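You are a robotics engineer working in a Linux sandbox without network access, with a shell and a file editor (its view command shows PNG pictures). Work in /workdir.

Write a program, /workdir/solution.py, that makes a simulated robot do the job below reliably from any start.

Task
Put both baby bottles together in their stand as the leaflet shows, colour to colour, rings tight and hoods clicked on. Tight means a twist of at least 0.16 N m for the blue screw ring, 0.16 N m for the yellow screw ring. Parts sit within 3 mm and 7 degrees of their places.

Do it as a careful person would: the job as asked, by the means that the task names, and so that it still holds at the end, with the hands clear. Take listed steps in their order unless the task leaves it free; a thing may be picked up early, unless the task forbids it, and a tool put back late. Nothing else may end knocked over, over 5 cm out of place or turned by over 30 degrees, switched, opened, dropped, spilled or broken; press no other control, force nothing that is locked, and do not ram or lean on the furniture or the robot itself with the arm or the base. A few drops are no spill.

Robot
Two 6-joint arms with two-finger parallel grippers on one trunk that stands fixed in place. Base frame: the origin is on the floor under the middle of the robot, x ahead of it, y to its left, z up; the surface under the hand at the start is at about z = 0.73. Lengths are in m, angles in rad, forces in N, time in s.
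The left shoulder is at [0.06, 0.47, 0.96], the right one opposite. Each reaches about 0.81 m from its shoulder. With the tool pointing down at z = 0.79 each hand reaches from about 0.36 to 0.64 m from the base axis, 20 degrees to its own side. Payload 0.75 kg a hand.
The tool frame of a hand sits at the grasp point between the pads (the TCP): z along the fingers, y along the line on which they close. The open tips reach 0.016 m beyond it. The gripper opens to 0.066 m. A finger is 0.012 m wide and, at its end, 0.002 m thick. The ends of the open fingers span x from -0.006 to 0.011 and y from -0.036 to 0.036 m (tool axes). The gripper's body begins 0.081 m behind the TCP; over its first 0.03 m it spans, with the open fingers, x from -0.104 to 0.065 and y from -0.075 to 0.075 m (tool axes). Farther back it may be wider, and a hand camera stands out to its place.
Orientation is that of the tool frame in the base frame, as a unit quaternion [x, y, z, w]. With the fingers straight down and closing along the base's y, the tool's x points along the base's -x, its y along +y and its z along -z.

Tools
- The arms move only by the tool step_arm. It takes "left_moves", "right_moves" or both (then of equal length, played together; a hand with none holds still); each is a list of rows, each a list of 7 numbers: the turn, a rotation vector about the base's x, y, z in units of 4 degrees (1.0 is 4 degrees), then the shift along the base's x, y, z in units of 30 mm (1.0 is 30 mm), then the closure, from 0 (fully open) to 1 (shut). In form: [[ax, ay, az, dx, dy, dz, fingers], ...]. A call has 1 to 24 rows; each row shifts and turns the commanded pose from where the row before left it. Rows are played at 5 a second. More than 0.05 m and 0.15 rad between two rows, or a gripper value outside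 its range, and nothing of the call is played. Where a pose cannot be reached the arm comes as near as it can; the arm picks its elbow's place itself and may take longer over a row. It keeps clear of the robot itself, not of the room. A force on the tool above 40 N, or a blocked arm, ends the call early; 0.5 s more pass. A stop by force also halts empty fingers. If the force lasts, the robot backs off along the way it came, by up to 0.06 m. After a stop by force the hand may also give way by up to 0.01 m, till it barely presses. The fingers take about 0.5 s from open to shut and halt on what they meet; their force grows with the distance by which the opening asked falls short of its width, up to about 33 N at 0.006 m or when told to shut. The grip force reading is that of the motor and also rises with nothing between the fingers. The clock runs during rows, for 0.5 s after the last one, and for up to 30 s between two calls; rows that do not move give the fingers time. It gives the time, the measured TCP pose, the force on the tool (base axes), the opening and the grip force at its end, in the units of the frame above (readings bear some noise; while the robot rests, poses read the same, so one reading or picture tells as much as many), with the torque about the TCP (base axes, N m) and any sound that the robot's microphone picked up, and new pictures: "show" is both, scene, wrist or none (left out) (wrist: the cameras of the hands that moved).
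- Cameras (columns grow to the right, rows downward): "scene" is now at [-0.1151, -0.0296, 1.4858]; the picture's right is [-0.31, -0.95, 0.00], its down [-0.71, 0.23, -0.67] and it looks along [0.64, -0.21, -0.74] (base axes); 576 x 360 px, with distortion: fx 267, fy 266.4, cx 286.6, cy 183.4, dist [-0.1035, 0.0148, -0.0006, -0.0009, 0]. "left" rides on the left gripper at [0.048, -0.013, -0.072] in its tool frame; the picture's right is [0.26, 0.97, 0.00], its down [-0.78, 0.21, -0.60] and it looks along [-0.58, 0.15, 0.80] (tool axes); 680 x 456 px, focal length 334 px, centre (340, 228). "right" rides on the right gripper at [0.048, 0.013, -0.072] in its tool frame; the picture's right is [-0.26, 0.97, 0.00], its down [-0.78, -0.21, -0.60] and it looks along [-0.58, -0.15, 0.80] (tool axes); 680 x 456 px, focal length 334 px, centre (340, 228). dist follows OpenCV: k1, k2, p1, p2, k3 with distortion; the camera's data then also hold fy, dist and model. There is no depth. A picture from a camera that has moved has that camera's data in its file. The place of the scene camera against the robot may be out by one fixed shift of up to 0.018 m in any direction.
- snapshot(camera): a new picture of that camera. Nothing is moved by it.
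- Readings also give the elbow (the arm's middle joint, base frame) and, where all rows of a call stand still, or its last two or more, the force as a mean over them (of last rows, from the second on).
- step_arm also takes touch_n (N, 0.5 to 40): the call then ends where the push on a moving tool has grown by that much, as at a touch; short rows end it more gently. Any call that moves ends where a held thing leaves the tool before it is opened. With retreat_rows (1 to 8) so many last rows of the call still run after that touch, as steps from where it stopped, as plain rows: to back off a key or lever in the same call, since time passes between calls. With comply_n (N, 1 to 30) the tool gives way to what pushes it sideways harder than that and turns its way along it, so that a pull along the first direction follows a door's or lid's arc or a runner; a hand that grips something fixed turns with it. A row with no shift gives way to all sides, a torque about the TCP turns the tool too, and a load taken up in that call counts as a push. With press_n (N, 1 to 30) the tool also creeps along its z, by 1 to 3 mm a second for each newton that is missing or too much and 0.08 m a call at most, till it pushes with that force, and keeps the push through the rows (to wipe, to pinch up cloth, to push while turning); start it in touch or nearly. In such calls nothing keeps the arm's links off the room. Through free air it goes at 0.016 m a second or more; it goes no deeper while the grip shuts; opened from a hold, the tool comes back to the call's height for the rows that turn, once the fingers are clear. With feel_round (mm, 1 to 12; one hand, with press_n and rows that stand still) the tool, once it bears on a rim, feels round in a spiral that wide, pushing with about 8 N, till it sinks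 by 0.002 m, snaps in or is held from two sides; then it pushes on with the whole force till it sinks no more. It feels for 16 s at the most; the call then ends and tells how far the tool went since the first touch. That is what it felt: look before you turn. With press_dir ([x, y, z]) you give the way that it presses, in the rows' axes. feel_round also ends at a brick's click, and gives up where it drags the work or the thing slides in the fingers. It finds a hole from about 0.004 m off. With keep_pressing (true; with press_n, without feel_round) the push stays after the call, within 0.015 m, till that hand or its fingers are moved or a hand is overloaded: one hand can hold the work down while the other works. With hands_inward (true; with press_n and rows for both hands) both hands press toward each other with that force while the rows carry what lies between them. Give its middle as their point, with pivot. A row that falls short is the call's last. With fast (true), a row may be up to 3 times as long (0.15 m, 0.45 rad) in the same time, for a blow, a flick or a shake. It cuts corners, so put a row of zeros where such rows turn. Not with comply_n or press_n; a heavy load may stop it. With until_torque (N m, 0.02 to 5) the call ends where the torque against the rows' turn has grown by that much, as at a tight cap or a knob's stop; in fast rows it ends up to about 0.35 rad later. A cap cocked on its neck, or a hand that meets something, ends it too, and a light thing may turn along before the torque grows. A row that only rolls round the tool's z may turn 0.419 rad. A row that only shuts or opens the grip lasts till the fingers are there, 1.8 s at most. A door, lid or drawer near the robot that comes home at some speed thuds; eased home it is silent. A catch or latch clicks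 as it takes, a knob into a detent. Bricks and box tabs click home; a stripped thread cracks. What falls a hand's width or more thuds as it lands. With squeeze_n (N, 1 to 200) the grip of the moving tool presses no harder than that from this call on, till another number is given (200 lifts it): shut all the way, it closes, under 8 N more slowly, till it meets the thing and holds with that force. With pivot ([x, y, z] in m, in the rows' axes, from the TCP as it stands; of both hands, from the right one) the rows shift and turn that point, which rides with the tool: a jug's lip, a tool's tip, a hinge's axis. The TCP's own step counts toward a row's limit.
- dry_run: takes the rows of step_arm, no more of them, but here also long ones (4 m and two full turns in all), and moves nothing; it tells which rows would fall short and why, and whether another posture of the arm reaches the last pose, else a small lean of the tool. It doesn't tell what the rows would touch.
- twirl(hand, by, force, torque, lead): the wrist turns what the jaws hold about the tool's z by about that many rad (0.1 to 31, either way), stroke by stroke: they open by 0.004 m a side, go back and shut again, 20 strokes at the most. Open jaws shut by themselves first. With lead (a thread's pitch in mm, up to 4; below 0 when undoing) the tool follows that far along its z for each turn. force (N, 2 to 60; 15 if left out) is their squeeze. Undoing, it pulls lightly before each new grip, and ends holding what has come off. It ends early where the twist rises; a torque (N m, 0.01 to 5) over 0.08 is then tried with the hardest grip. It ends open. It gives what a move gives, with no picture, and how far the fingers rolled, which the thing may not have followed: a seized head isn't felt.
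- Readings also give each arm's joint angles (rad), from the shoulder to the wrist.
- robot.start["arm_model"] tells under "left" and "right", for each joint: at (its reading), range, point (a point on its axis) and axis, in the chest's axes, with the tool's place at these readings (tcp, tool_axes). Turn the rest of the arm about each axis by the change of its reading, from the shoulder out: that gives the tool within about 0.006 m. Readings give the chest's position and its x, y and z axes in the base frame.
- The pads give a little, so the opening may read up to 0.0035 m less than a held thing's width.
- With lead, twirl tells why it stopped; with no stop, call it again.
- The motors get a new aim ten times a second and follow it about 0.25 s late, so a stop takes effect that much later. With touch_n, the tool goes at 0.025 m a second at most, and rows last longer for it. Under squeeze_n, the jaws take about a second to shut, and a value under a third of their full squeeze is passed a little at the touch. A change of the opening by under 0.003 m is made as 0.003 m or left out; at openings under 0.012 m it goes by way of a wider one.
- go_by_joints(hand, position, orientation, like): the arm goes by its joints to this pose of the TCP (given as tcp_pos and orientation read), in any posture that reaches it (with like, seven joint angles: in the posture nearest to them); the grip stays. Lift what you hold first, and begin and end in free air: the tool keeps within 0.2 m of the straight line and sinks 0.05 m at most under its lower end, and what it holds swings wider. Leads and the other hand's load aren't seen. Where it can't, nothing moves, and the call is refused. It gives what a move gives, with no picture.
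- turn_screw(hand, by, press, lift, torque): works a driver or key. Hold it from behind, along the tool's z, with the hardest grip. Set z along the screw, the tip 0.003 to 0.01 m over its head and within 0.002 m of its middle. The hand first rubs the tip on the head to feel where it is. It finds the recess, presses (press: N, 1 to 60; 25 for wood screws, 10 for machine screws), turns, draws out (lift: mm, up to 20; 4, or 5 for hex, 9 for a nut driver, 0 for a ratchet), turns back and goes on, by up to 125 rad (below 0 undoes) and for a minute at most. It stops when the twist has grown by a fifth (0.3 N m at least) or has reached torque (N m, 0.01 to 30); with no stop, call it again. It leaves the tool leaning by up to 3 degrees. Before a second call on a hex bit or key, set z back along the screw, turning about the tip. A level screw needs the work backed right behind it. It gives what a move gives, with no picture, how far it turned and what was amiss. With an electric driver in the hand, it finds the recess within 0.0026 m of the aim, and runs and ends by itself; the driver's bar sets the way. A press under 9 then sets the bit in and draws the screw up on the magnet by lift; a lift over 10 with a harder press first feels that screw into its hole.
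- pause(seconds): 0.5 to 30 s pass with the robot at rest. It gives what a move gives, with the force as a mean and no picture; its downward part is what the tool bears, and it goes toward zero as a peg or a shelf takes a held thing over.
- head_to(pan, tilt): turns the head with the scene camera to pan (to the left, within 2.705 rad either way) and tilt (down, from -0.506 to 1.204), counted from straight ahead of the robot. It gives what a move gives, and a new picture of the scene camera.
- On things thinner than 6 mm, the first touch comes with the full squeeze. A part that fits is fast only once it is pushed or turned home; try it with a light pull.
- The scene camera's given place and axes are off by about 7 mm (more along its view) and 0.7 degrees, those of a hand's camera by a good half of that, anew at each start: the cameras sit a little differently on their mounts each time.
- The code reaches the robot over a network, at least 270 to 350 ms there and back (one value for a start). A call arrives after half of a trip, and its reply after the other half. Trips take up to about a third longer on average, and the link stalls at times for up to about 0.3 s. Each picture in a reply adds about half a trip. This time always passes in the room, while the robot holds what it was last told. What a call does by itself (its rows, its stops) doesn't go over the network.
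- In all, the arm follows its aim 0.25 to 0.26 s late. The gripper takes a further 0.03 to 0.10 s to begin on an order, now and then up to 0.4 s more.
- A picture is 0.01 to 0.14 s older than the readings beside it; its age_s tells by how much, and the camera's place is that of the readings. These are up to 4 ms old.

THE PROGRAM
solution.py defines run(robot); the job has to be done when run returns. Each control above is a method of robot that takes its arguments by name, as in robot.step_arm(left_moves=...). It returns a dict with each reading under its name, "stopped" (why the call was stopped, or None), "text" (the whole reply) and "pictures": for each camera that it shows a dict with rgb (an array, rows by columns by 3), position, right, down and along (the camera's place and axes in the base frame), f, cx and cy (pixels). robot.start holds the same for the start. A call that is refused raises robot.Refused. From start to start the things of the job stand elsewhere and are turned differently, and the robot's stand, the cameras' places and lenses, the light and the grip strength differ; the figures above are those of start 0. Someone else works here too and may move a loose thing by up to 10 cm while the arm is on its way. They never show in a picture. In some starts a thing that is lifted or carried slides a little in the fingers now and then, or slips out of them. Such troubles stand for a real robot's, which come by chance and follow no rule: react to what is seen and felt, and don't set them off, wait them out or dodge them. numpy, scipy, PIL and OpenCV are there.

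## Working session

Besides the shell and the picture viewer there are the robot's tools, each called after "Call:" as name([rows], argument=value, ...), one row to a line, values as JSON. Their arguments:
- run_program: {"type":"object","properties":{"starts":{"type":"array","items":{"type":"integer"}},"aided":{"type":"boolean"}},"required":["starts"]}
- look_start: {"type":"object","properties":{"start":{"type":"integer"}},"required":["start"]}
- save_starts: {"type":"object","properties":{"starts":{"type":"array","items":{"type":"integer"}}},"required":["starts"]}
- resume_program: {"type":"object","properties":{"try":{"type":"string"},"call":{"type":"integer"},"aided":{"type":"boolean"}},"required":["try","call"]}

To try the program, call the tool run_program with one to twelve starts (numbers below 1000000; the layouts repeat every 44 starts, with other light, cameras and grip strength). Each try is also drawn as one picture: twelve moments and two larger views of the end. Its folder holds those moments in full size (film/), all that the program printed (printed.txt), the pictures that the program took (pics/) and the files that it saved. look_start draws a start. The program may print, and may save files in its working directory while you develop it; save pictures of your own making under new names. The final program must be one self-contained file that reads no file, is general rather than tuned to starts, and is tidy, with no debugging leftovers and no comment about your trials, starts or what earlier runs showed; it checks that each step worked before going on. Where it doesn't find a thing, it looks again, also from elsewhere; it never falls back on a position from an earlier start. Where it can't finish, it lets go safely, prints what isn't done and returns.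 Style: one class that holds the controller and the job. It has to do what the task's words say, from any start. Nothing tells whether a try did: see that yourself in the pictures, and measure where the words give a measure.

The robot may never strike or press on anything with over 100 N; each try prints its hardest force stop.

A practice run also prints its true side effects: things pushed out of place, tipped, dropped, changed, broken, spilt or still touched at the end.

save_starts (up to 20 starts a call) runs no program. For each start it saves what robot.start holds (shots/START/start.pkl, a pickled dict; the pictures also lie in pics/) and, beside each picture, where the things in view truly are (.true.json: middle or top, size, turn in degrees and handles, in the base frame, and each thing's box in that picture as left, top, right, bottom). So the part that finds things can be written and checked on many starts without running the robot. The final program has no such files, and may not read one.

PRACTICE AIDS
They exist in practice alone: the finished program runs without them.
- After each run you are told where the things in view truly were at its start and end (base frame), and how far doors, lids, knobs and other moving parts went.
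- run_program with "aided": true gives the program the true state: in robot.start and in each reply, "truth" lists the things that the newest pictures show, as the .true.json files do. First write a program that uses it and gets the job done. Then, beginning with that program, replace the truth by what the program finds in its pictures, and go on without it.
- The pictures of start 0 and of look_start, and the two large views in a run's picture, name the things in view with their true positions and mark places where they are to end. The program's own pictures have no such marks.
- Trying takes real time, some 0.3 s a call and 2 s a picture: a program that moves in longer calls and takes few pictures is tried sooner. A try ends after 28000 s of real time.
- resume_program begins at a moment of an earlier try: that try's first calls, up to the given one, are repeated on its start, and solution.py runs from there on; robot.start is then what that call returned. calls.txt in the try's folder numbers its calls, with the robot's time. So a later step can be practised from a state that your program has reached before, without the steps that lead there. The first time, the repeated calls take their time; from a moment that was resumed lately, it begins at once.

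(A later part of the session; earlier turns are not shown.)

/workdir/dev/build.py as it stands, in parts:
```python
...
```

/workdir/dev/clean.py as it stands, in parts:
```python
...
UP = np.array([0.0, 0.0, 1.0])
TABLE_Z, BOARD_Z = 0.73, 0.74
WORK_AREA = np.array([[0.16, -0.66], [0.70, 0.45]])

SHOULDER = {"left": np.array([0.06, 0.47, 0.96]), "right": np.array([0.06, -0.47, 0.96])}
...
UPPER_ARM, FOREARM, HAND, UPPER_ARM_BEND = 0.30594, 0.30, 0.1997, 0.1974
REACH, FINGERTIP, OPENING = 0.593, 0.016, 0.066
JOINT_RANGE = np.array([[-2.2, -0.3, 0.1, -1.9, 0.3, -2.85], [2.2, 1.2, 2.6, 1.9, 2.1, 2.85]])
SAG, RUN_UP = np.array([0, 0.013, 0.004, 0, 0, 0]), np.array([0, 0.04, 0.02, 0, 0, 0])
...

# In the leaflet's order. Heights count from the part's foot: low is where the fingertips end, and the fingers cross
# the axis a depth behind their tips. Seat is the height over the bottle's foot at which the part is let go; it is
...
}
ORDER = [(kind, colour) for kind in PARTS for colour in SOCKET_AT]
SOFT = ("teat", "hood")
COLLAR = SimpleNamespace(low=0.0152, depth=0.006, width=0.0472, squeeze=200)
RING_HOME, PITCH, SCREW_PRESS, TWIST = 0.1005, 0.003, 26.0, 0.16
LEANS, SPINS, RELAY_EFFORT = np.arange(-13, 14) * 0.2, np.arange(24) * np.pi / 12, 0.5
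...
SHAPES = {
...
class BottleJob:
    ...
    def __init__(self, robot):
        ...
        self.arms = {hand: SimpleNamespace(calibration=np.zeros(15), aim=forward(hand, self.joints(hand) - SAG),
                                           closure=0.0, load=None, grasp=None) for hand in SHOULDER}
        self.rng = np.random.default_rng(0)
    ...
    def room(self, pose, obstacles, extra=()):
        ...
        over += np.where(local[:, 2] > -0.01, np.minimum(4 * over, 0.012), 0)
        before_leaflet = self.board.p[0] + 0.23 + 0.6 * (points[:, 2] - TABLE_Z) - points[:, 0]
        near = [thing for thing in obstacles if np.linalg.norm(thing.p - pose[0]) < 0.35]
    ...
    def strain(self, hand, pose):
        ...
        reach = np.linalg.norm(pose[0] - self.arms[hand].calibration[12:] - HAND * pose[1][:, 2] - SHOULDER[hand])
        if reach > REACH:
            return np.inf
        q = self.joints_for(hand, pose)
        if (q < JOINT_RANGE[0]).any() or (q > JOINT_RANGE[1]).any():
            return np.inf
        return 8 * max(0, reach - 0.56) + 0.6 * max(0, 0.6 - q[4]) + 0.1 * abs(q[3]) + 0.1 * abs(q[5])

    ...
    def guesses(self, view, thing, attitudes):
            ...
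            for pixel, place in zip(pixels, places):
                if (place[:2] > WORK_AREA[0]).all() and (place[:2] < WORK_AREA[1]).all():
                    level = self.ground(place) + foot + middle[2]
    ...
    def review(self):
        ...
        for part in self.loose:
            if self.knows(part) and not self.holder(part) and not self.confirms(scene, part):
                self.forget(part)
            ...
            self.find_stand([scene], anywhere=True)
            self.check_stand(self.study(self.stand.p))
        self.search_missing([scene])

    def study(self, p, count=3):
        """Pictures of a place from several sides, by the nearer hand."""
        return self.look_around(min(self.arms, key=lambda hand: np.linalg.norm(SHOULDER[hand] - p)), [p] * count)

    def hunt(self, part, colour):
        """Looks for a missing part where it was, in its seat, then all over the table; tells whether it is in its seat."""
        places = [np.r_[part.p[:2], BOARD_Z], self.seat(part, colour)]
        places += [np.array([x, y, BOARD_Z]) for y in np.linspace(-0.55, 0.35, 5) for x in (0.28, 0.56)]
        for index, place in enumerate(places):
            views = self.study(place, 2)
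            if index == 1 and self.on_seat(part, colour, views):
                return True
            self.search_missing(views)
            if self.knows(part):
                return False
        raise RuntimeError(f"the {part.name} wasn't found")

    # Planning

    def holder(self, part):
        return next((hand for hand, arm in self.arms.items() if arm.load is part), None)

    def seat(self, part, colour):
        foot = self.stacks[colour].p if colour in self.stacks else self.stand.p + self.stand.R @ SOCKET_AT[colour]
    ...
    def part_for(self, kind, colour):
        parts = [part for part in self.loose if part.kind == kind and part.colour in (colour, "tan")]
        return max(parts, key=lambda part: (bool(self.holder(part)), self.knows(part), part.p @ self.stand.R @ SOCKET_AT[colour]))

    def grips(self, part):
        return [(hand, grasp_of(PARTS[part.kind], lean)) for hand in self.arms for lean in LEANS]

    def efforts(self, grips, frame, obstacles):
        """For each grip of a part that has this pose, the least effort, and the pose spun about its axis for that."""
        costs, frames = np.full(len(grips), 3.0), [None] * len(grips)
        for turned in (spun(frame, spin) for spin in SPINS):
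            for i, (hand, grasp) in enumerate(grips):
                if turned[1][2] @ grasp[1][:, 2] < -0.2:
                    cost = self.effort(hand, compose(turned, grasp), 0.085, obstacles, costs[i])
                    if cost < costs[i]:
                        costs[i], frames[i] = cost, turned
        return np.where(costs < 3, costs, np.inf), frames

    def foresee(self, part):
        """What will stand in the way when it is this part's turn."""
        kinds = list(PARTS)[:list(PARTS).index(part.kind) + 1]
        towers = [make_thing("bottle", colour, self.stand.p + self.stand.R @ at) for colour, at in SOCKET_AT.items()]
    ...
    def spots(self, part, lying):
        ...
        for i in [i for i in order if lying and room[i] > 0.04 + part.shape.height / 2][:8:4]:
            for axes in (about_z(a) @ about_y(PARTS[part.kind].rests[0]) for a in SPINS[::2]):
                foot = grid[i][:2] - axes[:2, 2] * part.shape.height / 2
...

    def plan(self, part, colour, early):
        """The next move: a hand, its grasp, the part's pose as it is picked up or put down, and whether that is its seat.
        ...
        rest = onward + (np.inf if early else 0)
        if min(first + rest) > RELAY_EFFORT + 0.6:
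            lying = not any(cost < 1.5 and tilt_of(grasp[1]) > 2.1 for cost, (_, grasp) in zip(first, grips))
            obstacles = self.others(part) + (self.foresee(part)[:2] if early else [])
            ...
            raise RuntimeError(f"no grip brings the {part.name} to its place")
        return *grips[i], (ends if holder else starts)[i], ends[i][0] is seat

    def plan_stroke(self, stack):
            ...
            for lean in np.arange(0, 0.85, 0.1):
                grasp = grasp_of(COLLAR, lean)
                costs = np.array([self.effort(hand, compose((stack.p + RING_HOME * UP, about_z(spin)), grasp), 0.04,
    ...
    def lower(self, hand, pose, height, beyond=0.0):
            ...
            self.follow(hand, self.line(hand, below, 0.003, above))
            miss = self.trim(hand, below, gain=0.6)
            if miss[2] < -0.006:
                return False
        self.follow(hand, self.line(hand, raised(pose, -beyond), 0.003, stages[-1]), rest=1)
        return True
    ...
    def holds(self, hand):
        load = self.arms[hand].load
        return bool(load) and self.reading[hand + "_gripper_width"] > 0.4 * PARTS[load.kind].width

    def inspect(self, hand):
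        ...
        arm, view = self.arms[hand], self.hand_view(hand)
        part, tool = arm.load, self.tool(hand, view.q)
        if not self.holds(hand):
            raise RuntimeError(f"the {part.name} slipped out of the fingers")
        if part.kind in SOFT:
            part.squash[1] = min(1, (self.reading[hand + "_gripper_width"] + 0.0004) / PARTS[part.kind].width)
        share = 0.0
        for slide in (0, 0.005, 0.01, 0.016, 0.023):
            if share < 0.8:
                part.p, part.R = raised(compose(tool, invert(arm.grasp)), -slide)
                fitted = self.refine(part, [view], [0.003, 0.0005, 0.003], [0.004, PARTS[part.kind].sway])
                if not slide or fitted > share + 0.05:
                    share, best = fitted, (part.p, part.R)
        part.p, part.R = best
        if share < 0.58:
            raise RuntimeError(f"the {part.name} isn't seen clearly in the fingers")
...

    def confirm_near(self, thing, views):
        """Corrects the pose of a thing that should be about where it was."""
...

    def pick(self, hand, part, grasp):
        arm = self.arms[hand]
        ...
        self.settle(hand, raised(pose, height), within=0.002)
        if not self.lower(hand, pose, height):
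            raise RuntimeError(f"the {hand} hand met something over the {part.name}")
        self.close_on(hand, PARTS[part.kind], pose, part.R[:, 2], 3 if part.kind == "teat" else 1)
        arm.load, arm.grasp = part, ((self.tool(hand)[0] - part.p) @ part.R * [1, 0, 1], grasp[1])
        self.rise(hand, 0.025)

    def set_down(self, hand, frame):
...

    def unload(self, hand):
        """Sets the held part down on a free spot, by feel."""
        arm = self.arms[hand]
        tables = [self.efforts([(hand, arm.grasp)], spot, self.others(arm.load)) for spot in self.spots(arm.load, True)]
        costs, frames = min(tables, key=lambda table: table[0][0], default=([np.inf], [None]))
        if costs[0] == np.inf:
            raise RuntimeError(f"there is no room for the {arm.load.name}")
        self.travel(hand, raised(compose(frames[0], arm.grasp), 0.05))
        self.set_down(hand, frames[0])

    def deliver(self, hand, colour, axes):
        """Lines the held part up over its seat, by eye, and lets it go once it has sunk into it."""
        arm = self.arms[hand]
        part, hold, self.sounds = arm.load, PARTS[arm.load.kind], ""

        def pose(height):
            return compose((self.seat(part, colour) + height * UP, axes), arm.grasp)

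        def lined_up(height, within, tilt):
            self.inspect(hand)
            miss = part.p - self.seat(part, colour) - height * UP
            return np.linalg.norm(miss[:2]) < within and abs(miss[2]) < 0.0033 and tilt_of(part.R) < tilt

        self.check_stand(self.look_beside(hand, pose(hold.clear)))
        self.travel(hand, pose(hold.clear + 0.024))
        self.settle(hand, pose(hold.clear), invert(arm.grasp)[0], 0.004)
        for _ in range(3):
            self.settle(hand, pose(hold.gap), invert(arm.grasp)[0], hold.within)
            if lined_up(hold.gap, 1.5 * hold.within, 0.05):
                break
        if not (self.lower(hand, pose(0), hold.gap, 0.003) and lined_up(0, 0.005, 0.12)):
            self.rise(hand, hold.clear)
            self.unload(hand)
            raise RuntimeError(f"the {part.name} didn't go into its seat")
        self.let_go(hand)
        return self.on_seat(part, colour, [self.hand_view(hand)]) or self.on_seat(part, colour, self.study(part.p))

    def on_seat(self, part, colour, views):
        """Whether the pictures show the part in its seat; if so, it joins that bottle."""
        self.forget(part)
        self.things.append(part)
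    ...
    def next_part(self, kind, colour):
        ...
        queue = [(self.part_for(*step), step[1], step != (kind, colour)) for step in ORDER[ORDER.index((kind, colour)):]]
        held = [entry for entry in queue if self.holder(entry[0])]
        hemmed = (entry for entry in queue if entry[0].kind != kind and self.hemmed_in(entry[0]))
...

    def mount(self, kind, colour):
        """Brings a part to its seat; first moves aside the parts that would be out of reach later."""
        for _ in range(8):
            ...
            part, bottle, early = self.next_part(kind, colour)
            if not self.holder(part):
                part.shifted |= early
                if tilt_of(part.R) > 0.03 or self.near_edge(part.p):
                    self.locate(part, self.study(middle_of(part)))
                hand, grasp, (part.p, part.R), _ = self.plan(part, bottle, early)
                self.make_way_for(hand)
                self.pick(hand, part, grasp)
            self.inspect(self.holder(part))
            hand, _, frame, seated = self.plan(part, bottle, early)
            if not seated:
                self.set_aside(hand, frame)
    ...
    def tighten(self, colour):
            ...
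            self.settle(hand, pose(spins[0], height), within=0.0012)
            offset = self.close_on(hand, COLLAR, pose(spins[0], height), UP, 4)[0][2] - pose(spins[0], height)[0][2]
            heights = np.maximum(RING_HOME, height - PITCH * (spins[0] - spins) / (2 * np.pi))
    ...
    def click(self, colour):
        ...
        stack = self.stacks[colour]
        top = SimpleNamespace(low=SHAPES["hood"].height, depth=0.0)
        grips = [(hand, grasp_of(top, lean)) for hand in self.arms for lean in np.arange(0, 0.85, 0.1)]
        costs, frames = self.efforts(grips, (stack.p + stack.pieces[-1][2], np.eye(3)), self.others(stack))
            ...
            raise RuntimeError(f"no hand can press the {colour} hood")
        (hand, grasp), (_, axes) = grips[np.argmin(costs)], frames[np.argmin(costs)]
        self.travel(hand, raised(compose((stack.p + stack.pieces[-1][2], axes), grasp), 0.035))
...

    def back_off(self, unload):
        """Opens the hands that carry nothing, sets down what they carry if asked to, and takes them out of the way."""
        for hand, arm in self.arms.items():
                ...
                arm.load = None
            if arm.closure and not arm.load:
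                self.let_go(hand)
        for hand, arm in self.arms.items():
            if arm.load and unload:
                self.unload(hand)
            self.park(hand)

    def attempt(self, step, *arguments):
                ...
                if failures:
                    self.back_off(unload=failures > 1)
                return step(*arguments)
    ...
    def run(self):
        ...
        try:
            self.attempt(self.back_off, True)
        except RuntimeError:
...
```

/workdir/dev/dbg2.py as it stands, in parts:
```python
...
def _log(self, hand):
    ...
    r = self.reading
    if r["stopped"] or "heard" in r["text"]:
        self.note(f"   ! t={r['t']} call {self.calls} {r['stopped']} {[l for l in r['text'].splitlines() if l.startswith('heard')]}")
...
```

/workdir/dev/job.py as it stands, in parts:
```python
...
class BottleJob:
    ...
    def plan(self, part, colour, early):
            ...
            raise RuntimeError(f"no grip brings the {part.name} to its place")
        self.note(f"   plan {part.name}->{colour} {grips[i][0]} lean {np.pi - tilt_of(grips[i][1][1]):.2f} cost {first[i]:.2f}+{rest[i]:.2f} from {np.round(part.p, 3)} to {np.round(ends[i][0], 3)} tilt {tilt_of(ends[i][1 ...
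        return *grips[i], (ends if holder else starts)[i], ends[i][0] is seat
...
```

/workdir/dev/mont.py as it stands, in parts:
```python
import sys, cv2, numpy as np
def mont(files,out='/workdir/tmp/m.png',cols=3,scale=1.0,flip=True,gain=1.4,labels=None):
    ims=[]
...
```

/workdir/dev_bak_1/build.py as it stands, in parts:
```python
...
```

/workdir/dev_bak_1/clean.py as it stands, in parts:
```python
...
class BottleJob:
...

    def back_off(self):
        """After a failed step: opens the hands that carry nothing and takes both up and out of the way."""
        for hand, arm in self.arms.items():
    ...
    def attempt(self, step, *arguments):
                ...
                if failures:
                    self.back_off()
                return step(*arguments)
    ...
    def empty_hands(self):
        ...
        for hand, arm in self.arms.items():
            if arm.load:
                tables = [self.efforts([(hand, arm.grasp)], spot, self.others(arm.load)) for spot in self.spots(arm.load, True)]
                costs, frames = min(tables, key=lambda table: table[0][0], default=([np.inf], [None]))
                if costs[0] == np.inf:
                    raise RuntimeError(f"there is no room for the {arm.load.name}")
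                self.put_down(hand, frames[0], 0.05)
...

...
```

```bash
cd /workdir; rm -rf dev_bak_2; cp -r dev dev_bak_2; python3 - <<'E'
import sys; sys.path.insert(0,'/workdir/tmp')
from ed import *
between(p1,"# In the leaflet's order.","ORDER = [",'''# Where the fingers take a part. Heights count from its foot: low is where the fingertips end, and the fingers cross
# the axis a depth behind their tips. A hold with bother serves only to get a part out of an awkward place.
HOLDS = {name: SimpleNamespace(low=low, depth=depth, width=width, squeeze=squeeze, bother=bother)
         for name, low, depth, width, squeeze, bother in (
             ("body", 0.058, 0.012, 0.054, 20, 0), ("dome", 0.0135, 0.006, 0.0316, 6, 0), ("nipple", 0.036, 0.006, 0.0128, 6, 0.5),
             ("flange", 0.004, 0.006, 0.0428, 6, 0.5), ("rim", 0.003, 0.006, 0.054, 30, 0), ("collar", 0.0152, 0.006, 0.0472, 200, 0.5),
             ("skirt", 0.008, 0.010, 0.0531, 10, 0), ("crown", 0.02, 0.006, 0.0525, 10, 0.5), ("top", 0.048, 0.0, 0.0, 200, 0))}

# In the leaflet's order. Seat is the height over the bottle's foot at which the part is let go; it is lined up for the
# last time at gap over that, and is clear of everything under it at clear. Sway is how far a picture may turn it in
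# the fingers, slack how far it may slide in them, and rests are the tilts at which it can lie.
PARTS = {
    "bottle": SimpleNamespace(holds=["body"], seat=0.0, gap=0.036, clear=0.045, within=0.0012, tries=2,
                              sway=0.08, slack=0.018, rests=(1.57, np.pi)),
    "teat": SimpleNamespace(holds=["dome", "nipple", "flange"], seat=0.1058, gap=0.011, clear=0.035, within=0.0007, tries=2,
                            sway=0.08, slack=0.006, rests=(0.96, 1.97)),
    "ring": SimpleNamespace(holds=["rim", "collar"], seat=0.107, gap=0.013, clear=0.056, within=0.0006, tries=4,
                            sway=0.08, slack=0.004, rests=(1.57, np.pi)),
    "hood": SimpleNamespace(holds=["skirt", "crown"], seat=0.1148, gap=0.012, clear=0.050, within=0.0007, tries=1,
                            sway=0.004, slack=0.012, rests=(1.57, np.pi)),
}
''')
sub(p1,'COLLAR = SimpleNamespace(low=0.0152, depth=0.006, width=0.0472, squeeze=200)\n','')
sub(p1,'REACH, FINGERTIP, OPENING = 0.593, 0.016, 0.066','REACH, FINGERTIP, OPENING = 0.593, 0.016, 0.066\nCHEST_X, CHEST_Z = 0.252, 1.02')
sub(p2,"closure=0.0, load=None, grasp=None)","closure=0.0, load=None, grasp=None, hold=None, taken_at=0.0)")
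sub(p2,'''        if reach > REACH:
            return np.inf
''','''        body = pose[0] - 0.14 * pose[1][:, 2]
        before_chest = body[0] - CHEST_X + max(0, body[2] - CHEST_Z) * 5
        if reach > REACH or before_chest < 0:
            return np.inf
''')
sub(p2,"return 8 * max(0, reach - 0.56) + 0.6","return 8 * max(0, reach - 0.56, 0.02 - before_chest) + 0.6")

sub(p3,"if self.knows(part) and not self.holder(part) and not self.confirms(scene, part):","if self.knows(part) and not self.confirms(scene, part):")
sub(p3,'''    def holder(self, part):
        return next((hand for hand, arm in self.arms.items() if arm.load is part), None)

''','')
sub(p3,"key=lambda part: (bool(self.holder(part)), self.knows(part), part.p","key=lambda part: (self.knows(part), part.p")
between(p3,"    def grips(self, part):","    def foresee(",'''    def grips(self, part):
        """Each hand, grasp and hold for a part; from its foot's side the fingers can take it only where it is widest."""
        return [(hand, grasp_of(hold, lean), hold) for hand in self.arms for hold in map(HOLDS.get, PARTS[part.kind].holds)
                for lean in LEANS if abs(lean) < 1.5 or hold.width > 2 * part.shape.radius - 0.001]

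    def efforts(self, grips, frame, obstacles):
        """For each grip of a part that has this pose, the least effort, and the pose spun about its axis for that."""
        costs, frames = np.full(len(grips), 3.0), [None] * len(grips)
        for turned in (spun(frame, spin) for spin in SPINS):
            for i, (hand, grasp, hold) in enumerate(grips):
                if turned[1][2] @ grasp[1][:, 2] < -0.2:
                    cost = hold.bother + self.effort(hand, compose(turned, grasp), 0.085, obstacles, costs[i] - hold.bother)
                    if cost < costs[i]:
                        costs[i], frames[i] = cost, turned
        return np.where(costs < 3, costs, np.inf), frames

''')
sub(p3,"for axes in (about_z(a) @ about_y(PARTS[part.kind].rests[0]) for a in SPINS[::2]):","for axes in (about_z(a) @ about_y(tilt) for tilt in PARTS[part.kind].rests if tilt < 3 for a in SPINS[::2]):")
between(p3,"    def plan(self, part, colour, early):","        if min(first + rest) >",'''    def plan(self, part, colour, early, holder=None):
        """The next move: a grip, the part's pose as it is picked up or put down, and whether that is its seat.

        A part goes by way of the board where no single grip serves well, or where it is too early for its seat."""
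        grips, seat = self.grips(part), self.seat(part, colour)
        count, around_seat = len(grips), self.others(part, self.stacks.get(colour))
        if holder:
            first = np.r_[np.full(count, np.inf), 0]
            grips.append((holder, self.arms[holder].grasp, self.arms[holder].hold))
        else:
            first, starts = self.efforts(grips, (part.p, part.R), around_seat if part.p[2] > 0.8 else self.others(part))
        onward, ends = self.efforts(grips, (seat, np.eye(3)), around_seat)
        onward[[hold.bother > 0 for _, _, hold in grips]] = np.inf
        rest = onward + (np.inf if early else 0)
''')
sub(p3,"for cost, (_, grasp) in zip(first, grips))","for cost, (_, grasp, _) in zip(first, grips))")
sub(p3,"lean {np.pi - tilt_of(grips[i][1][1]):.2f} cost","lean {np.pi - tilt_of(grips[i][1][1]):.2f} low {grips[i][2].low} cost")
sub(p3,"return *grips[i], (ends if holder else starts)[i]","return grips[i], (ends if holder else starts)[i]")
sub(p3,"grasp = grasp_of(COLLAR, lean)",'grasp = grasp_of(HOLDS["collar"], lean)')
sub(p3,"self.close_on(hand, COLLAR,",'self.close_on(hand, HOLDS["collar"],')
sub(p3,"            miss = self.trim(hand, below, gain=0.6)\n","            miss = self.trim(hand, below, gain=0)\n")
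sub(p3,'''            if miss[2] < -0.006:
                return False
''','''            if miss[2] < -0.0047:
                return False
            self.trim(hand, below, gain=0.6 if miss[2] > -0.0025 else 0)
''')
sub(p3,'''        load = self.arms[hand].load
        return bool(load) and self.reading[hand + "_gripper_width"] > 0.4 * PARTS[load.kind].width
''','''        return self.reading[hand + "_gripper_width"] > 0.3 * self.arms[hand].hold.width
''')
between(p3,"        if part.kind in SOFT:","        part.p, part.R = best\n",'''        if part.kind in SOFT:
            dent = max(0, arm.hold.width - self.reading[hand + "_gripper_width"] - 0.0004)
            part.squash[1] = 1 - min(dent, 0.006) / HOLDS[kind.holds[0]].width
        share = 0.0
        for slide, swing in ((0, 0), (0.005, 0), (0, 2.5), (0, -2.5), (0.01, 0), (0.016, 0), (0.023, 0)):
            if share < 0.8:
                part.p, part.R = raised(compose((tool[0], tool[1] @ about_y(swing * kind.sway)), invert(arm.grasp)), -slide)
                fitted = self.refine(part, [view], [0.003, 0.0005, 0.003], [0.004, kind.sway])
                if not share or fitted > share + 0.05:
                    share, best = fitted, (part.p, part.R)
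''')
sub(p3,"        part, tool = arm.load, self.tool(hand, view.q)\n","        part, kind, tool = arm.load, PARTS[arm.load.kind], self.tool(hand, view.q)\n")
sub(p3,"    def confirm_near(",'''    def check_hold(self, hand):
        arm = self.arms[hand]
        if arm.grasp[0][2] - arm.taken_at > PARTS[arm.load.kind].slack:
            raise RuntimeError(f"the {arm.load.name} slid in the fingers")

    def confirm_near(''')
sub(p3,"    def pick(self, hand, part, grasp):","    def pick(self, part, hand, grasp, hold):")
sub(p3,"        if not self.lower(hand, pose, height):","        if not self.lower(hand, pose, height, 0.001):")
sub(p3,"self.close_on(hand, PARTS[part.kind], pose,","self.close_on(hand, hold, pose,")
sub(p3,'''        arm.load, arm.grasp = part, ((self.tool(hand)[0] - part.p) @ part.R * [1, 0, 1], grasp[1])
        self.rise(hand, 0.025)
''','''        arm.load, arm.hold, arm.taken_at = part, hold, grasp[0][2]
        arm.grasp = (self.tool(hand)[0] - part.p) @ part.R * [1, 0, 1], grasp[1]
        self.rise(hand, 0.025)
        self.inspect(hand)
        self.check_hold(hand)
''')
between(p3,"    def unload(self, hand):","    def on_seat(",'''    def unload(self, hand):
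        """Sets the held part down on the nearest good spot, by feel."""
        arm, choices = self.arms[hand], []
        for spot in self.spots(arm.load, True):
            (cost,), (frame,) = self.efforts([(hand, arm.grasp, arm.hold)], spot, self.others(arm.load))
            choices.append((cost + 2 * tilt_of(spot[1]) + 3 * np.linalg.norm(spot[0] - self.tool(hand)[0]), frame))
        cost, frame = min(choices, key=lambda choice: choice[0], default=(np.inf, None))
        if cost == np.inf:
            raise RuntimeError(f"there is no room for the {arm.load.name}")
        self.travel(hand, raised(compose(frame, arm.grasp), 0.04))
        self.set_down(hand, frame)

    def deliver(self, hand, colour, axes):
        """Lines the held part up over its seat, by eye, and lets it go once it has sunk into it.

        Where it meets the rim it is lifted and tried again, a little along the camera's sight, which is judged least well."""
        arm = self.arms[hand]
        part, kind, self.sounds, aside = arm.load, PARTS[arm.load.kind], "", 0

        def pose(height):
            return compose((self.seat(part, colour) + aside + height * UP, axes), arm.grasp)

        def lined_up(height, within, tilt):
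            miss = part.p - self.seat(part, colour) - aside - height * UP
            self.note(f"      lined up {height} {np.round(miss * 1000, 1)} tilt {tilt_of(part.R):.3f} {self.true_offset(part, colour)}")  #D
            return np.linalg.norm(miss[:2]) < within and abs(miss[2]) < 0.0033 and tilt_of(part.R) < tilt

        def hover(height, within):
            self.settle(hand, pose(height), invert(arm.grasp)[0], within)
            views.append(self.inspect(hand))
            self.find_stand(views[-4:])

        views = self.look_beside(hand, pose(kind.clear))
        self.check_hold(hand)
        self.check_stand(views)
        self.travel(hand, pose(kind.clear + 0.024))
        hover(kind.clear, 0.004)
        for nudge in (0, 0, 0.0012, -0.0012)[:kind.tries]:
            aside = nudge * unit(np.cross(pose(0)[1][:, 1], UP))
            for _ in range(3):
                hover(kind.gap, kind.within)
                if lined_up(kind.gap, 1.5 * kind.within, 0.05):
                    break
            if self.lower(hand, pose(0), kind.gap, 0.0015) and self.inspect(hand) and lined_up(0, 0.005, 0.12):
                self.let_go(hand)
                return self.on_seat(part, colour, [self.hand_view(hand)]) or self.on_seat(part, colour, self.study(part.p))
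            self.rise(hand, 0.012)
            views.clear()
        self.rise(hand, kind.clear)
        raise RuntimeError(f"the {part.name} didn't go into its seat")

''')
between(p3,"        held = [entry for entry in queue","\n    def mount(",'''        return next((entry for entry in queue if entry[0].kind != kind and self.hemmed_in(entry[0])), queue[0])
''')
between(p3,"            if not self.holder(part):","            if not seated:",'''            part.shifted |= early
            if tilt_of(part.R) > 0.03 or self.near_edge(part.p):
                self.locate(part, self.study(middle_of(part)))
            (hand, grasp, hold), (part.p, part.R), _ = self.plan(part, bottle, early)
            self.make_way_for(hand)
            self.pick(part, hand, grasp, hold)
            _, frame, seated = self.plan(part, bottle, early, hand)
''')
sub(p3,'''        top = SimpleNamespace(low=SHAPES["hood"].height, depth=0.0)
        grips = [(hand, grasp_of(top, lean)) for hand''','''        grips = [(hand, grasp_of(HOLDS["top"], lean), HOLDS["top"]) for hand''')
sub(p3,"(hand, grasp), (_, axes) = grips","(hand, grasp, _), (_, axes) = grips")
sub(p3,'''    def back_off(self, unload):
        """Opens the hands that carry nothing, sets down what they carry if asked to, and takes them out of the way."""''','''    def back_off(self):
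        """Sets down what the hands carry, opens them and takes them out of the way."""''')
sub(p3,'''            if arm.closure and not arm.load:
                self.let_go(hand)
        for hand, arm in self.arms.items():
            if arm.load and unload:
                self.unload(hand)
            self.park(hand)
''','''            if arm.load:
                self.unload(hand)
            elif arm.closure:
                self.let_go(hand)
        for hand in self.arms:
            self.park(hand)
''')
sub(p3,"self.back_off(unload=failures > 1)","self.back_off()")
sub(p3,"self.attempt(self.back_off, True)","self.attempt(self.back_off)")
sub('tmp/plan.py','''hand,grasp,(part.p,part.R),_=J.plan(part,bottle,early)
                    J.arms[hand].load,J.arms[hand].grasp=part,grasp
                    _,_,frame,seated=J.plan(part,bottle,early); J.arms[hand].load=None''','''(hand,grasp,hold),(part.p,part.R),_=J.plan(part,bottle,early)
                    J.arms[hand].load,J.arms[hand].grasp,J.arms[hand].hold=part,grasp,hold
                    _,frame,seated=J.plan(part,bottle,early,hand); J.arms[hand].load=None; s+='!'*(hold.bother>0)''')
sub('dev/dbg2.py','''    if r["stopped"] or "heard" in r["text"]:''','''    if "out of reach" in r["text"]: self.note("   ! " + r["text"][:400])
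    if r["stopped"] or "heard" in r["text"]:''')
E
python3 dev/build.py; grep -n "holder\|COLLAR\|\.width" dev/clean.py | cut -c1-170
(python3 tmp/plan.py "range(0,22)" > tmp/pa.txt 2>&1 & python3 tmp/plan.py "range(22,44)" > tmp/pb.txt 2>&1; wait); cat tmp/pa.txt tmp/pb.txt
```

```text
1013:                for lean in LEANS if abs(lean) < 1.5 or hold.width > 2 * part.shape.radius - 0.001]
1059:    def plan(self, part, colour, early, holder=None):
1065:        if holder:
1067:            grips.append((holder, self.arms[holder].grasp, self.arms[holder].hold))
1084:        return grips[i], (ends if holder else starts)[i], ends[i][0] is seat
1131:        return self.reading[hand + "_gripper_width"] > 0.3 * self.arms[hand].hold.width
1140:            dent = max(0, arm.hold.width - self.reading[hand + "_gripper_width"] - 0.0004)
1141:            part.squash[1] = 1 - min(dent, 0.006) / HOLDS[kind.holds[0]].width
1175:            error = self.grip(hand, 1.0, squeeze_n=hold.squeeze) - hold.width
1178:            if error < -0.9 * hold.width:
0: b:R0.2 b:R0.0 t:R0.2 t:R0.2 r:R0.0 r:R0.0 h:R0.4 h:R0.0  11s
1: *t:L0.4> b:R0.4 b:R0.4 t:L0.2 t:R0.2 r:R0.4 r:R0.4 h:L0.2 h:R0.2  25s
2: b:R0.6 b:R0.0 t:L0.2 t:R0.2 r:R0.4 r:L0.0> r:R0.2 h:L0.2 h:R0.2  22s
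3: b:L0.2 b:R0.0 t:L0.2 t:R0.2 r:R0.4 r:L0.0> r:R0.2 h:L0.2 h:R0.2  24s
4: *t:L0.6> b:L0.2 b:R0.2 t:L0.2 t:R0.2 r:L0.2 r:R0.4 h:L0.2 h:R0.2  27s
5: b:L0.4 b:R0.0 t:L0.4 t:R0.2 r:R0.4 r:L0.0> r:R0.2 h:L0.2 h:R0.2  20s
6: *r:R0.2> b:L0.2 b:R0.0 t:L0.2 t:L0.4> t:R0.0 r:R0.2 r:R0.0 h:L0.2 h:R0.2  38s
7: *t:L0.4> b:L0.2 b:R0.0 t:L0.2 t:R0.2 r:R0.4 r:R0.2 h:L0.2 h:R0.2  26s
8: *t:R0.4> b:L0.2 b:R0.0 t:L0.2 t:R0.2 r:L0.2 r:L0.0> r:R0.2 h:L0.2 h:R0.2  33s
9: b:L0.2 b:R0.2 t:L0.4 t:R0.2 r:R0.2> r:L0.4 r:R0.4 h:L0.4 h:R0.2  18s
10: b:L0.4 b:R0.2 t:L0.4 t:R0.2 r:R0.0> r:L0.4 r:L0.0> r:R0.2 h:L0.4 h:R0.4  28s
11: *t:R0.4> b:L0.4 b:R0.0 t:R0.4 t:R0.0 r:R0.4 r:L0.0> r:R0.0 h:L0.4 h:R0.0  35s
12: b:R0.0 b:R0.0 t:R0.0 t:R0.0 r:R0.0 r:R0.2 h:L0.4> h:R0.0 h:R0.2  18s
13: b:L0.2 b:R0.0 t:R0.2 t:R0.0 r:R0.2 r:R0.0 h:L0.2 h:R0.0  13s
14: *t:R0.4> b:L0.2 b:R0.2 t:L0.4 t:R0.2 r:R0.4 r:R0.4 h:L0.2 h:R0.2  23s
15: b:R0.4 b:R0.0 t:R0.2 t:R0.2 r:R0.0 r:R0.0 h:L0.4 h:R0.0  12s
16: *t:R0.6> b:L0.2 b:R0.2 t:L0.2 t:R0.2 r:R0.4 r:L0.2> r:R0.2 h:L0.4 h:R0.2  31s
17: *h:R0.4> b:L0.4 b:R0.2 t:L0.6 t:R0.2 r:R0.4 r:L0.2> r:R0.2 h:R0.4 h:R0.2  25s
18: b:L0.2 b:R0.0 t:L0.2 t:R0.4 r:R0.4 r:R0.6 h:L0.2 h:R0.2  13s
19: *t:L0.4> b:L0.2 b:R0.0 t:L0.2 t:R0.2 r:R0.4 r:R0.4 h:L0.2 h:R0.2  24s
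20: b:L0.4 b:R0.0 t:L0.2 t:R0.2 r:R0.2 r:R0.2 h:L0.2 h:R0.0  12s
21: b:L0.2 b:R0.2 t:L0.4 t:R0.2 r:R0.4 r:L0.0> r:R0.2 h:L0.4 h:R0.2  20s
22: *h:R0.4> b:L0.2 b:R0.0 t:L0.4 t:R0.2 r:L0.2 r:R0.2 h:L0.2 h:R0.2  23s
23: b:R0.2 b:R0.0 t:R0.2 t:R0.0 r:R0.0 r:R0.4 h:L0.4 h:R0.0  14s
24: b:R0.4 b:R0.0 t:R0.4 t:R0.0 r:R0.2 r:R0.2 h:L0.6 h:R0.0  13s
25: *t:R0.4> b:L0.2 b:R0.2 t:L0.2 t:R0.2 r:R0.4 r:L0.0> r:R0.2 h:L0.2 h:R0.2  33s
26: b:L0.2 b:R0.0 t:L0.2 t:R0.2 r:R0.4 r:R0.4 h:L0.2 h:R0.2  13s
27: b:R0.4 b:L0.6 t:L0.2 t:R0.2 r:R0.4 r:R0.2 h:L0.2 h:R0.2  14s
28: *t:L0.4> b:R0.4 b:R0.0 t:R0.4 t:R0.0 r:R0.4 r:R0.6 h:L0.4 h:R0.0  24s
29: b:L0.4 b:R0.0 t:R0.6 t:R0.2 r:L0.4 r:R0.6 h:L0.2 h:R0.2  12s
30: b:L0.2 b:R0.4 t:R0.2 t:R0.0 r:R0.2 r:L0.0> r:R0.2 h:L0.2 h:R0.0  21s
31: b:L0.2 b:R0.0 t:L0.2 t:R0.2 r:R0.4 r:R0.4 h:L0.4 h:R0.2  12s
32: *r:R0.4> b:L0.2 b:R0.0 t:L0.2 t:R0.4 r:R0.4 r:R0.2 h:L0.2 h:R0.2  21s
33: b:L0.2 b:R0.2 t:L0.2 t:R0.2 r:R0.4 r:R0.4 h:L0.2 h:R0.2  13s
34: *h:R0.4> b:L0.6> b:R0.2 b:R0.0 t:L0.4> t:R0.2 t:R0.0 r:R0.2 r:R0.2 h:R0.0 h:R0.0  40s
35: b:L0.2 b:R0.0 t:L0.4 t:R0.2 r:R0.4 r:R0.4 h:L0.2 h:R0.2  13s
36: b:L0.4 b:R0.2 t:L0.4 t:R0.4 r:R0.4 r:L0.6> r:R0.0 h:L0.4 h:R0.0  21s
37: *t:L0.6> b:L0.2 b:R0.0 t:L0.2 t:R0.2 r:R0.4 r:R0.2 h:L0.2 h:R0.2  20s
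38: *t:R0.6> b:L0.4 b:R0.2 t:R0.4 t:R0.2 r:R0.4 r:L0.2> r:R0.2 h:R0.6 h:R0.2  30s
39: b:L0.2 b:R0.0 t:L0.2 t:R0.2 r:R0.4 r:R0.6 h:R0.6 h:R0.2  11s
40: b:L0.2 b:R0.0 t:L0.2 t:R0.2 r:R0.4 r:R0.4 h:L0.2 h:R0.2  14s
41: b:R0.4 b:R0.0 t:!R2.2> t:R1.4> t:R0.4 t:R0.2 r:R0.2 r:R0.0 h:R0.4 h:R0.0  54s
42: *t:L0.4> b:L0.0 b:R0.0 t:L0.2 t:R0.0 r:R0.4 r:L0.4 h:L0.0 h:R0.0  22s
43: *r:R0.4> b:L0.2 b:R0.0 t:L0.2 t:R0.2 r:L0.2 r:R0.2 h:L0.2 h:R0.2  20s
```

```bash
cd /workdir; python3 - <<'E'
import sys; sys.path.insert(0,'tmp')
from cp import *
J=load_cp('runs/035_start0/dbg/cp_146.pkl')
t=[p for p in J.loose if p.kind=='teat'][0]
for xy in ((.534,-.169),(.52,-.165),(.525,-.11),(.525,-.22),(.385,-.165),(.385,-.11),(.45,-.02),(.45,-.30),(.6,-.165),(.24,-.1)):
    t.p=np.r_[xy,J.ground(np.r_[xy,0])]
    try: J.plan(t,'yellow',False)
    except RuntimeError as e: print(xy,e)
E
python3 dev/build.py debug
```

```text
   plan tan teat->yellow right lean 0.20 low 0.0135 cost 0.62+0.05 from [ 0.534 -0.169  0.74 ] to [ 0.453 -0.221  0.854] tilt 0.00 early False
   plan tan teat->yellow right lean 0.40 low 0.0135 cost 1.03+0.23 from [ 0.52  -0.165  0.74 ] to [ 0.453 -0.221  0.854] tilt 0.00 early False
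   plan tan teat->yellow right lean 0.60 low 0.0135 cost 1.30+0.50 from [ 0.525 -0.11   0.74 ] to [ 0.453 -0.221  0.854] tilt 0.00 early False
   plan tan teat->yellow right lean 0.40 low 0.0135 cost 0.69+0.19 from [ 0.525 -0.22   0.74 ] to [ 0.453 -0.221  0.854] tilt 0.00 early False
   plan tan teat->yellow right lean 0.40 low 0.0135 cost 0.54+0.23 from [ 0.385 -0.165  0.74 ] to [ 0.453 -0.221  0.854] tilt 0.00 early False
   plan tan teat->yellow right lean 0.40 low 0.0135 cost 0.67+0.23 from [ 0.385 -0.11   0.74 ] to [ 0.453 -0.221  0.854] tilt 0.00 early False
   plan tan teat->yellow right lean 0.20 low 0.0135 cost 0.99+0.05 from [ 0.45 -0.02  0.74] to [ 0.453 -0.221  0.854] tilt 0.00 early False
   plan tan teat->yellow right lean 0.40 low 0.0135 cost 0.33+0.23 from [ 0.45 -0.3   0.74] to [ 0.453 -0.221  0.854] tilt 0.00 early False
   plan tan teat->yellow right lean 0.20 low 0.0135 cost 0.17+0.05 from [ 0.6   -0.165  0.73 ] to [ 0.453 -0.221  0.854] tilt 0.00 early False
   plan tan teat->yellow right lean 0.20 low 0.0135 cost 0.15+0.05 from [ 0.24 -0.1   0.73] to [ 0.453 -0.221  0.854] tilt 0.00 early False
```

```bash
cd /workdir; sed -n '/teat for the yellow/,$p' runs/035_start0/notes.txt | cut -c1-150 | head -60; ls runs/035_start0/pics | tail -14; python3 - <<'E'
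import sys; sys.path.insert(0,'dev')
from mont import mont
import glob,cv2
fs=sorted(glob.glob('runs/035_start0/pics/*.png'))[-13:-7]
mont([cv2.imread(f) for f in fs],cols=3,scale=.7,gain=1.3,labels=[f.split('/')[-1] for f in fs]) if 0 else None
ims=[cv2.resize(cv2.imread(f),(680,456)) for f in fs]
mont(ims,cols=3,scale=.7,gain=1.3,labels=[f.split('/')[-1] for f in fs])
E
```

```text
== put the teat for the yellow socket in place  call 146 t=369.4 cpu 24
      confirm tan teat (48, 84)
      confirm blue ring (139, 168)
      confirm yellow ring (167, 176)
      confirm blue hood (90, 92)
      confirm yellow hood (72, 92)
      confirm white stand (140, 204)
   plan tan teat->yellow right lean 0.20 cost 0.34+0.05 from [ 0.555 -0.147  0.74 ] to [ 0.453 -0.221  0.854] tilt 0.00 early False
      near tan teat 0.07 moved [-0.3  0.3 -0. ]
  !! the tan teat isn't where it was t=403.4 calls=157
      confirm tan teat (3, 84)
      confirm blue ring (143, 168)
      confirm yellow ring (168, 176)
      confirm blue hood (83, 92)
      confirm yellow hood (74, 92)
      confirm white stand (140, 204)
      guess tan teat 0.63 [ 0.535 -0.169  0.74 ] 0.00
      guess tan teat 0.63 [ 0.535 -0.168  0.74 ] 0.00
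      guess tan teat 0.88 [ 0.521 -0.163  0.761] 1.95
  !! no grip brings the tan teat to its place t=429.4 calls=166
      confirm tan teat (74, 82)
      confirm blue ring (143, 168)
      confirm yellow ring (163, 176)
      confirm blue hood (81, 92)
      confirm yellow hood (81, 92)
      confirm white stand (141, 204)
  !! no grip brings the tan teat to its place t=457.0 calls=174
      confirm tan teat (74, 90)
      confirm blue ring (138, 168)
      confirm yellow ring (166, 176)
      confirm blue hood (79, 92)
      confirm yellow hood (73, 92)
      confirm white stand (142, 204)
  !! no grip brings the tan teat to its place t=480.7 calls=182
205_right.json
205_right.png
207_right.json
207_right.png
209_right.json
209_right.png
212_scene.json
212_scene.png
214_right.json
214_right.png
216_right.json
216_right.png
218_right.json
218_right.png
```

View /workdir/tmp/m.png

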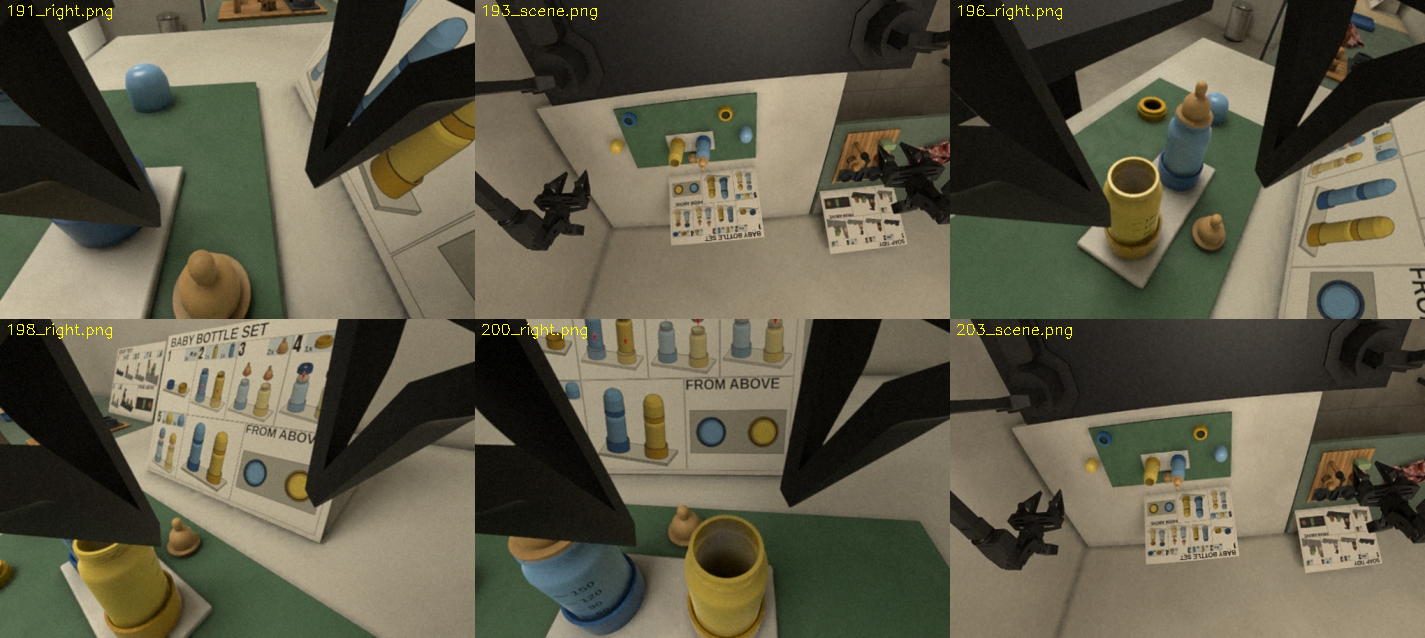

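```bash
cd /workdir; python3 - <<'E'
import sys; sys.path.insert(0,'/workdir/tmp')
from ed import *
sub(p3,'''            self.check_stand(self.study(self.stand.p))
        self.search_missing([scene])
''','''            self.check_stand(self.study(self.stand.p))
        missing = [part for part in self.loose if not self.knows(part)]
        self.search_missing([scene])
        for part in missing:
            self.forget(part)
        for part in missing:
            if not self.knows(part):
                self.search_missing(self.study(np.r_[middle_of(part)[:2], BOARD_Z + 0.02]))
''')
sub(p3,'''        places = [np.r_[part.p[:2], BOARD_Z], self.seat(part, colour)]
        places += [np.array([x, y, BOARD_Z]) for y in np.linspace(-0.55, 0.35, 5) for x in (0.28, 0.56)]
        for index, place in enumerate(places):
            views = self.study(place, 2)
            if index == 1 and self.on_seat(part, colour, views):
                return True
            self.search_missing(views)
            if self.knows(part):
                return False
        raise RuntimeError(f"the {part.name} wasn't found")
''','''        if self.on_seat(part, colour, self.study(self.seat(part, colour))):
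            return True
        for place in [np.array([x, y, BOARD_Z]) for y in (-0.1, -0.32, 0.12, -0.55, 0.35) for x in (0.28, 0.54)]:
            if not self.knows(part):
                self.search_missing(self.study(place, 2))
        if not self.knows(part):
            raise RuntimeError(f"the {part.name} wasn't found")
        return False
''')
sub(p3,"Looks for a missing part where it was, in its seat, then all over the table","Looks for a missing part in its seat, then all over the table")
sub(p3,'''            if tilt_of(part.R) > 0.03 or self.near_edge(part.p):
                self.locate(part, self.study(middle_of(part)))
''','''            if (tilt_of(part.R) > 0.03 or self.near_edge(part.p)) and self.locate(part, self.study(middle_of(part))) < 0.55:
                self.forget(part)
                continue
''')
sub(p2,"before_leaflet = self.board.p[0] + 0.23 +","before_leaflet = self.board.p[0] + LEAFLET +")
sub(p2,"                if (place[:2] > WORK_AREA[0]).all() and (place[:2] < WORK_AREA[1]).all():","                if (place[:2] > WORK_AREA[0]).all() and (place[:2] < [self.board.p[0] + LEAFLET, WORK_AREA[1, 1]]).all():")
sub(p1,"TABLE_Z, BOARD_Z = 0.73, 0.74\n","TABLE_Z, BOARD_Z = 0.73, 0.74\nLEAFLET = 0.23  # How far behind the board's middle the leaflet may stand.\n")
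sub(p3,'''        self.search_missing([scene])
        for part in missing:''','''        self.search_missing([scene])
        self.note(f"   missing {[part.name for part in missing]}") if missing else None  #D
        for part in missing:''')
E
python3 dev/build.py debug; cat runs/035_start0/pics/193_scene.json | head -c 600; echo; cat runs/035_start13/pics/*_scene.json | head -c 500
```

```text
{"position": [-0.112, -0.0094, 1.4843], "right": [-0.0988, -0.9951, 0.0], "down": [-0.747, 0.0741, -0.6607], "along": [0.6575, -0.0653, -0.7507], "f": 267.0, "cx": 286.6, "cy": 183.4, "fy": 266.4, "dist": [-0.1035, 0.0148, -0.0006, -0.0009, 0], "model": "radial", "age_s": 0.101}
{"position": [-0.1248, 0.0007, 1.4692], "right": [0.0091, -1.0, 0.0], "down": [-0.8514, -0.0078, -0.5245], "along": [0.5245, 0.0048, -0.8514], "f": 322.4, "cx": 286.6, "cy": 183.4, "fy": 321.7, "dist": [-0.1035, 0.0148, -0.0006, -0.0009, 0], "model": "radial", "age_s": 0.02}{"position": [-0.112, -0.0096, 1.4843], "right": [-0.1006, -0.9949, 0.0], "down": [-0.7471, 0.0756, -0.6604], "along": [0.657, -0.0664, -0.7509], "f": 322.4, "cx": 286.6, "cy": 183.4, "fy": 321.7, "dist": [-0.1035, 0.0148, -0
```

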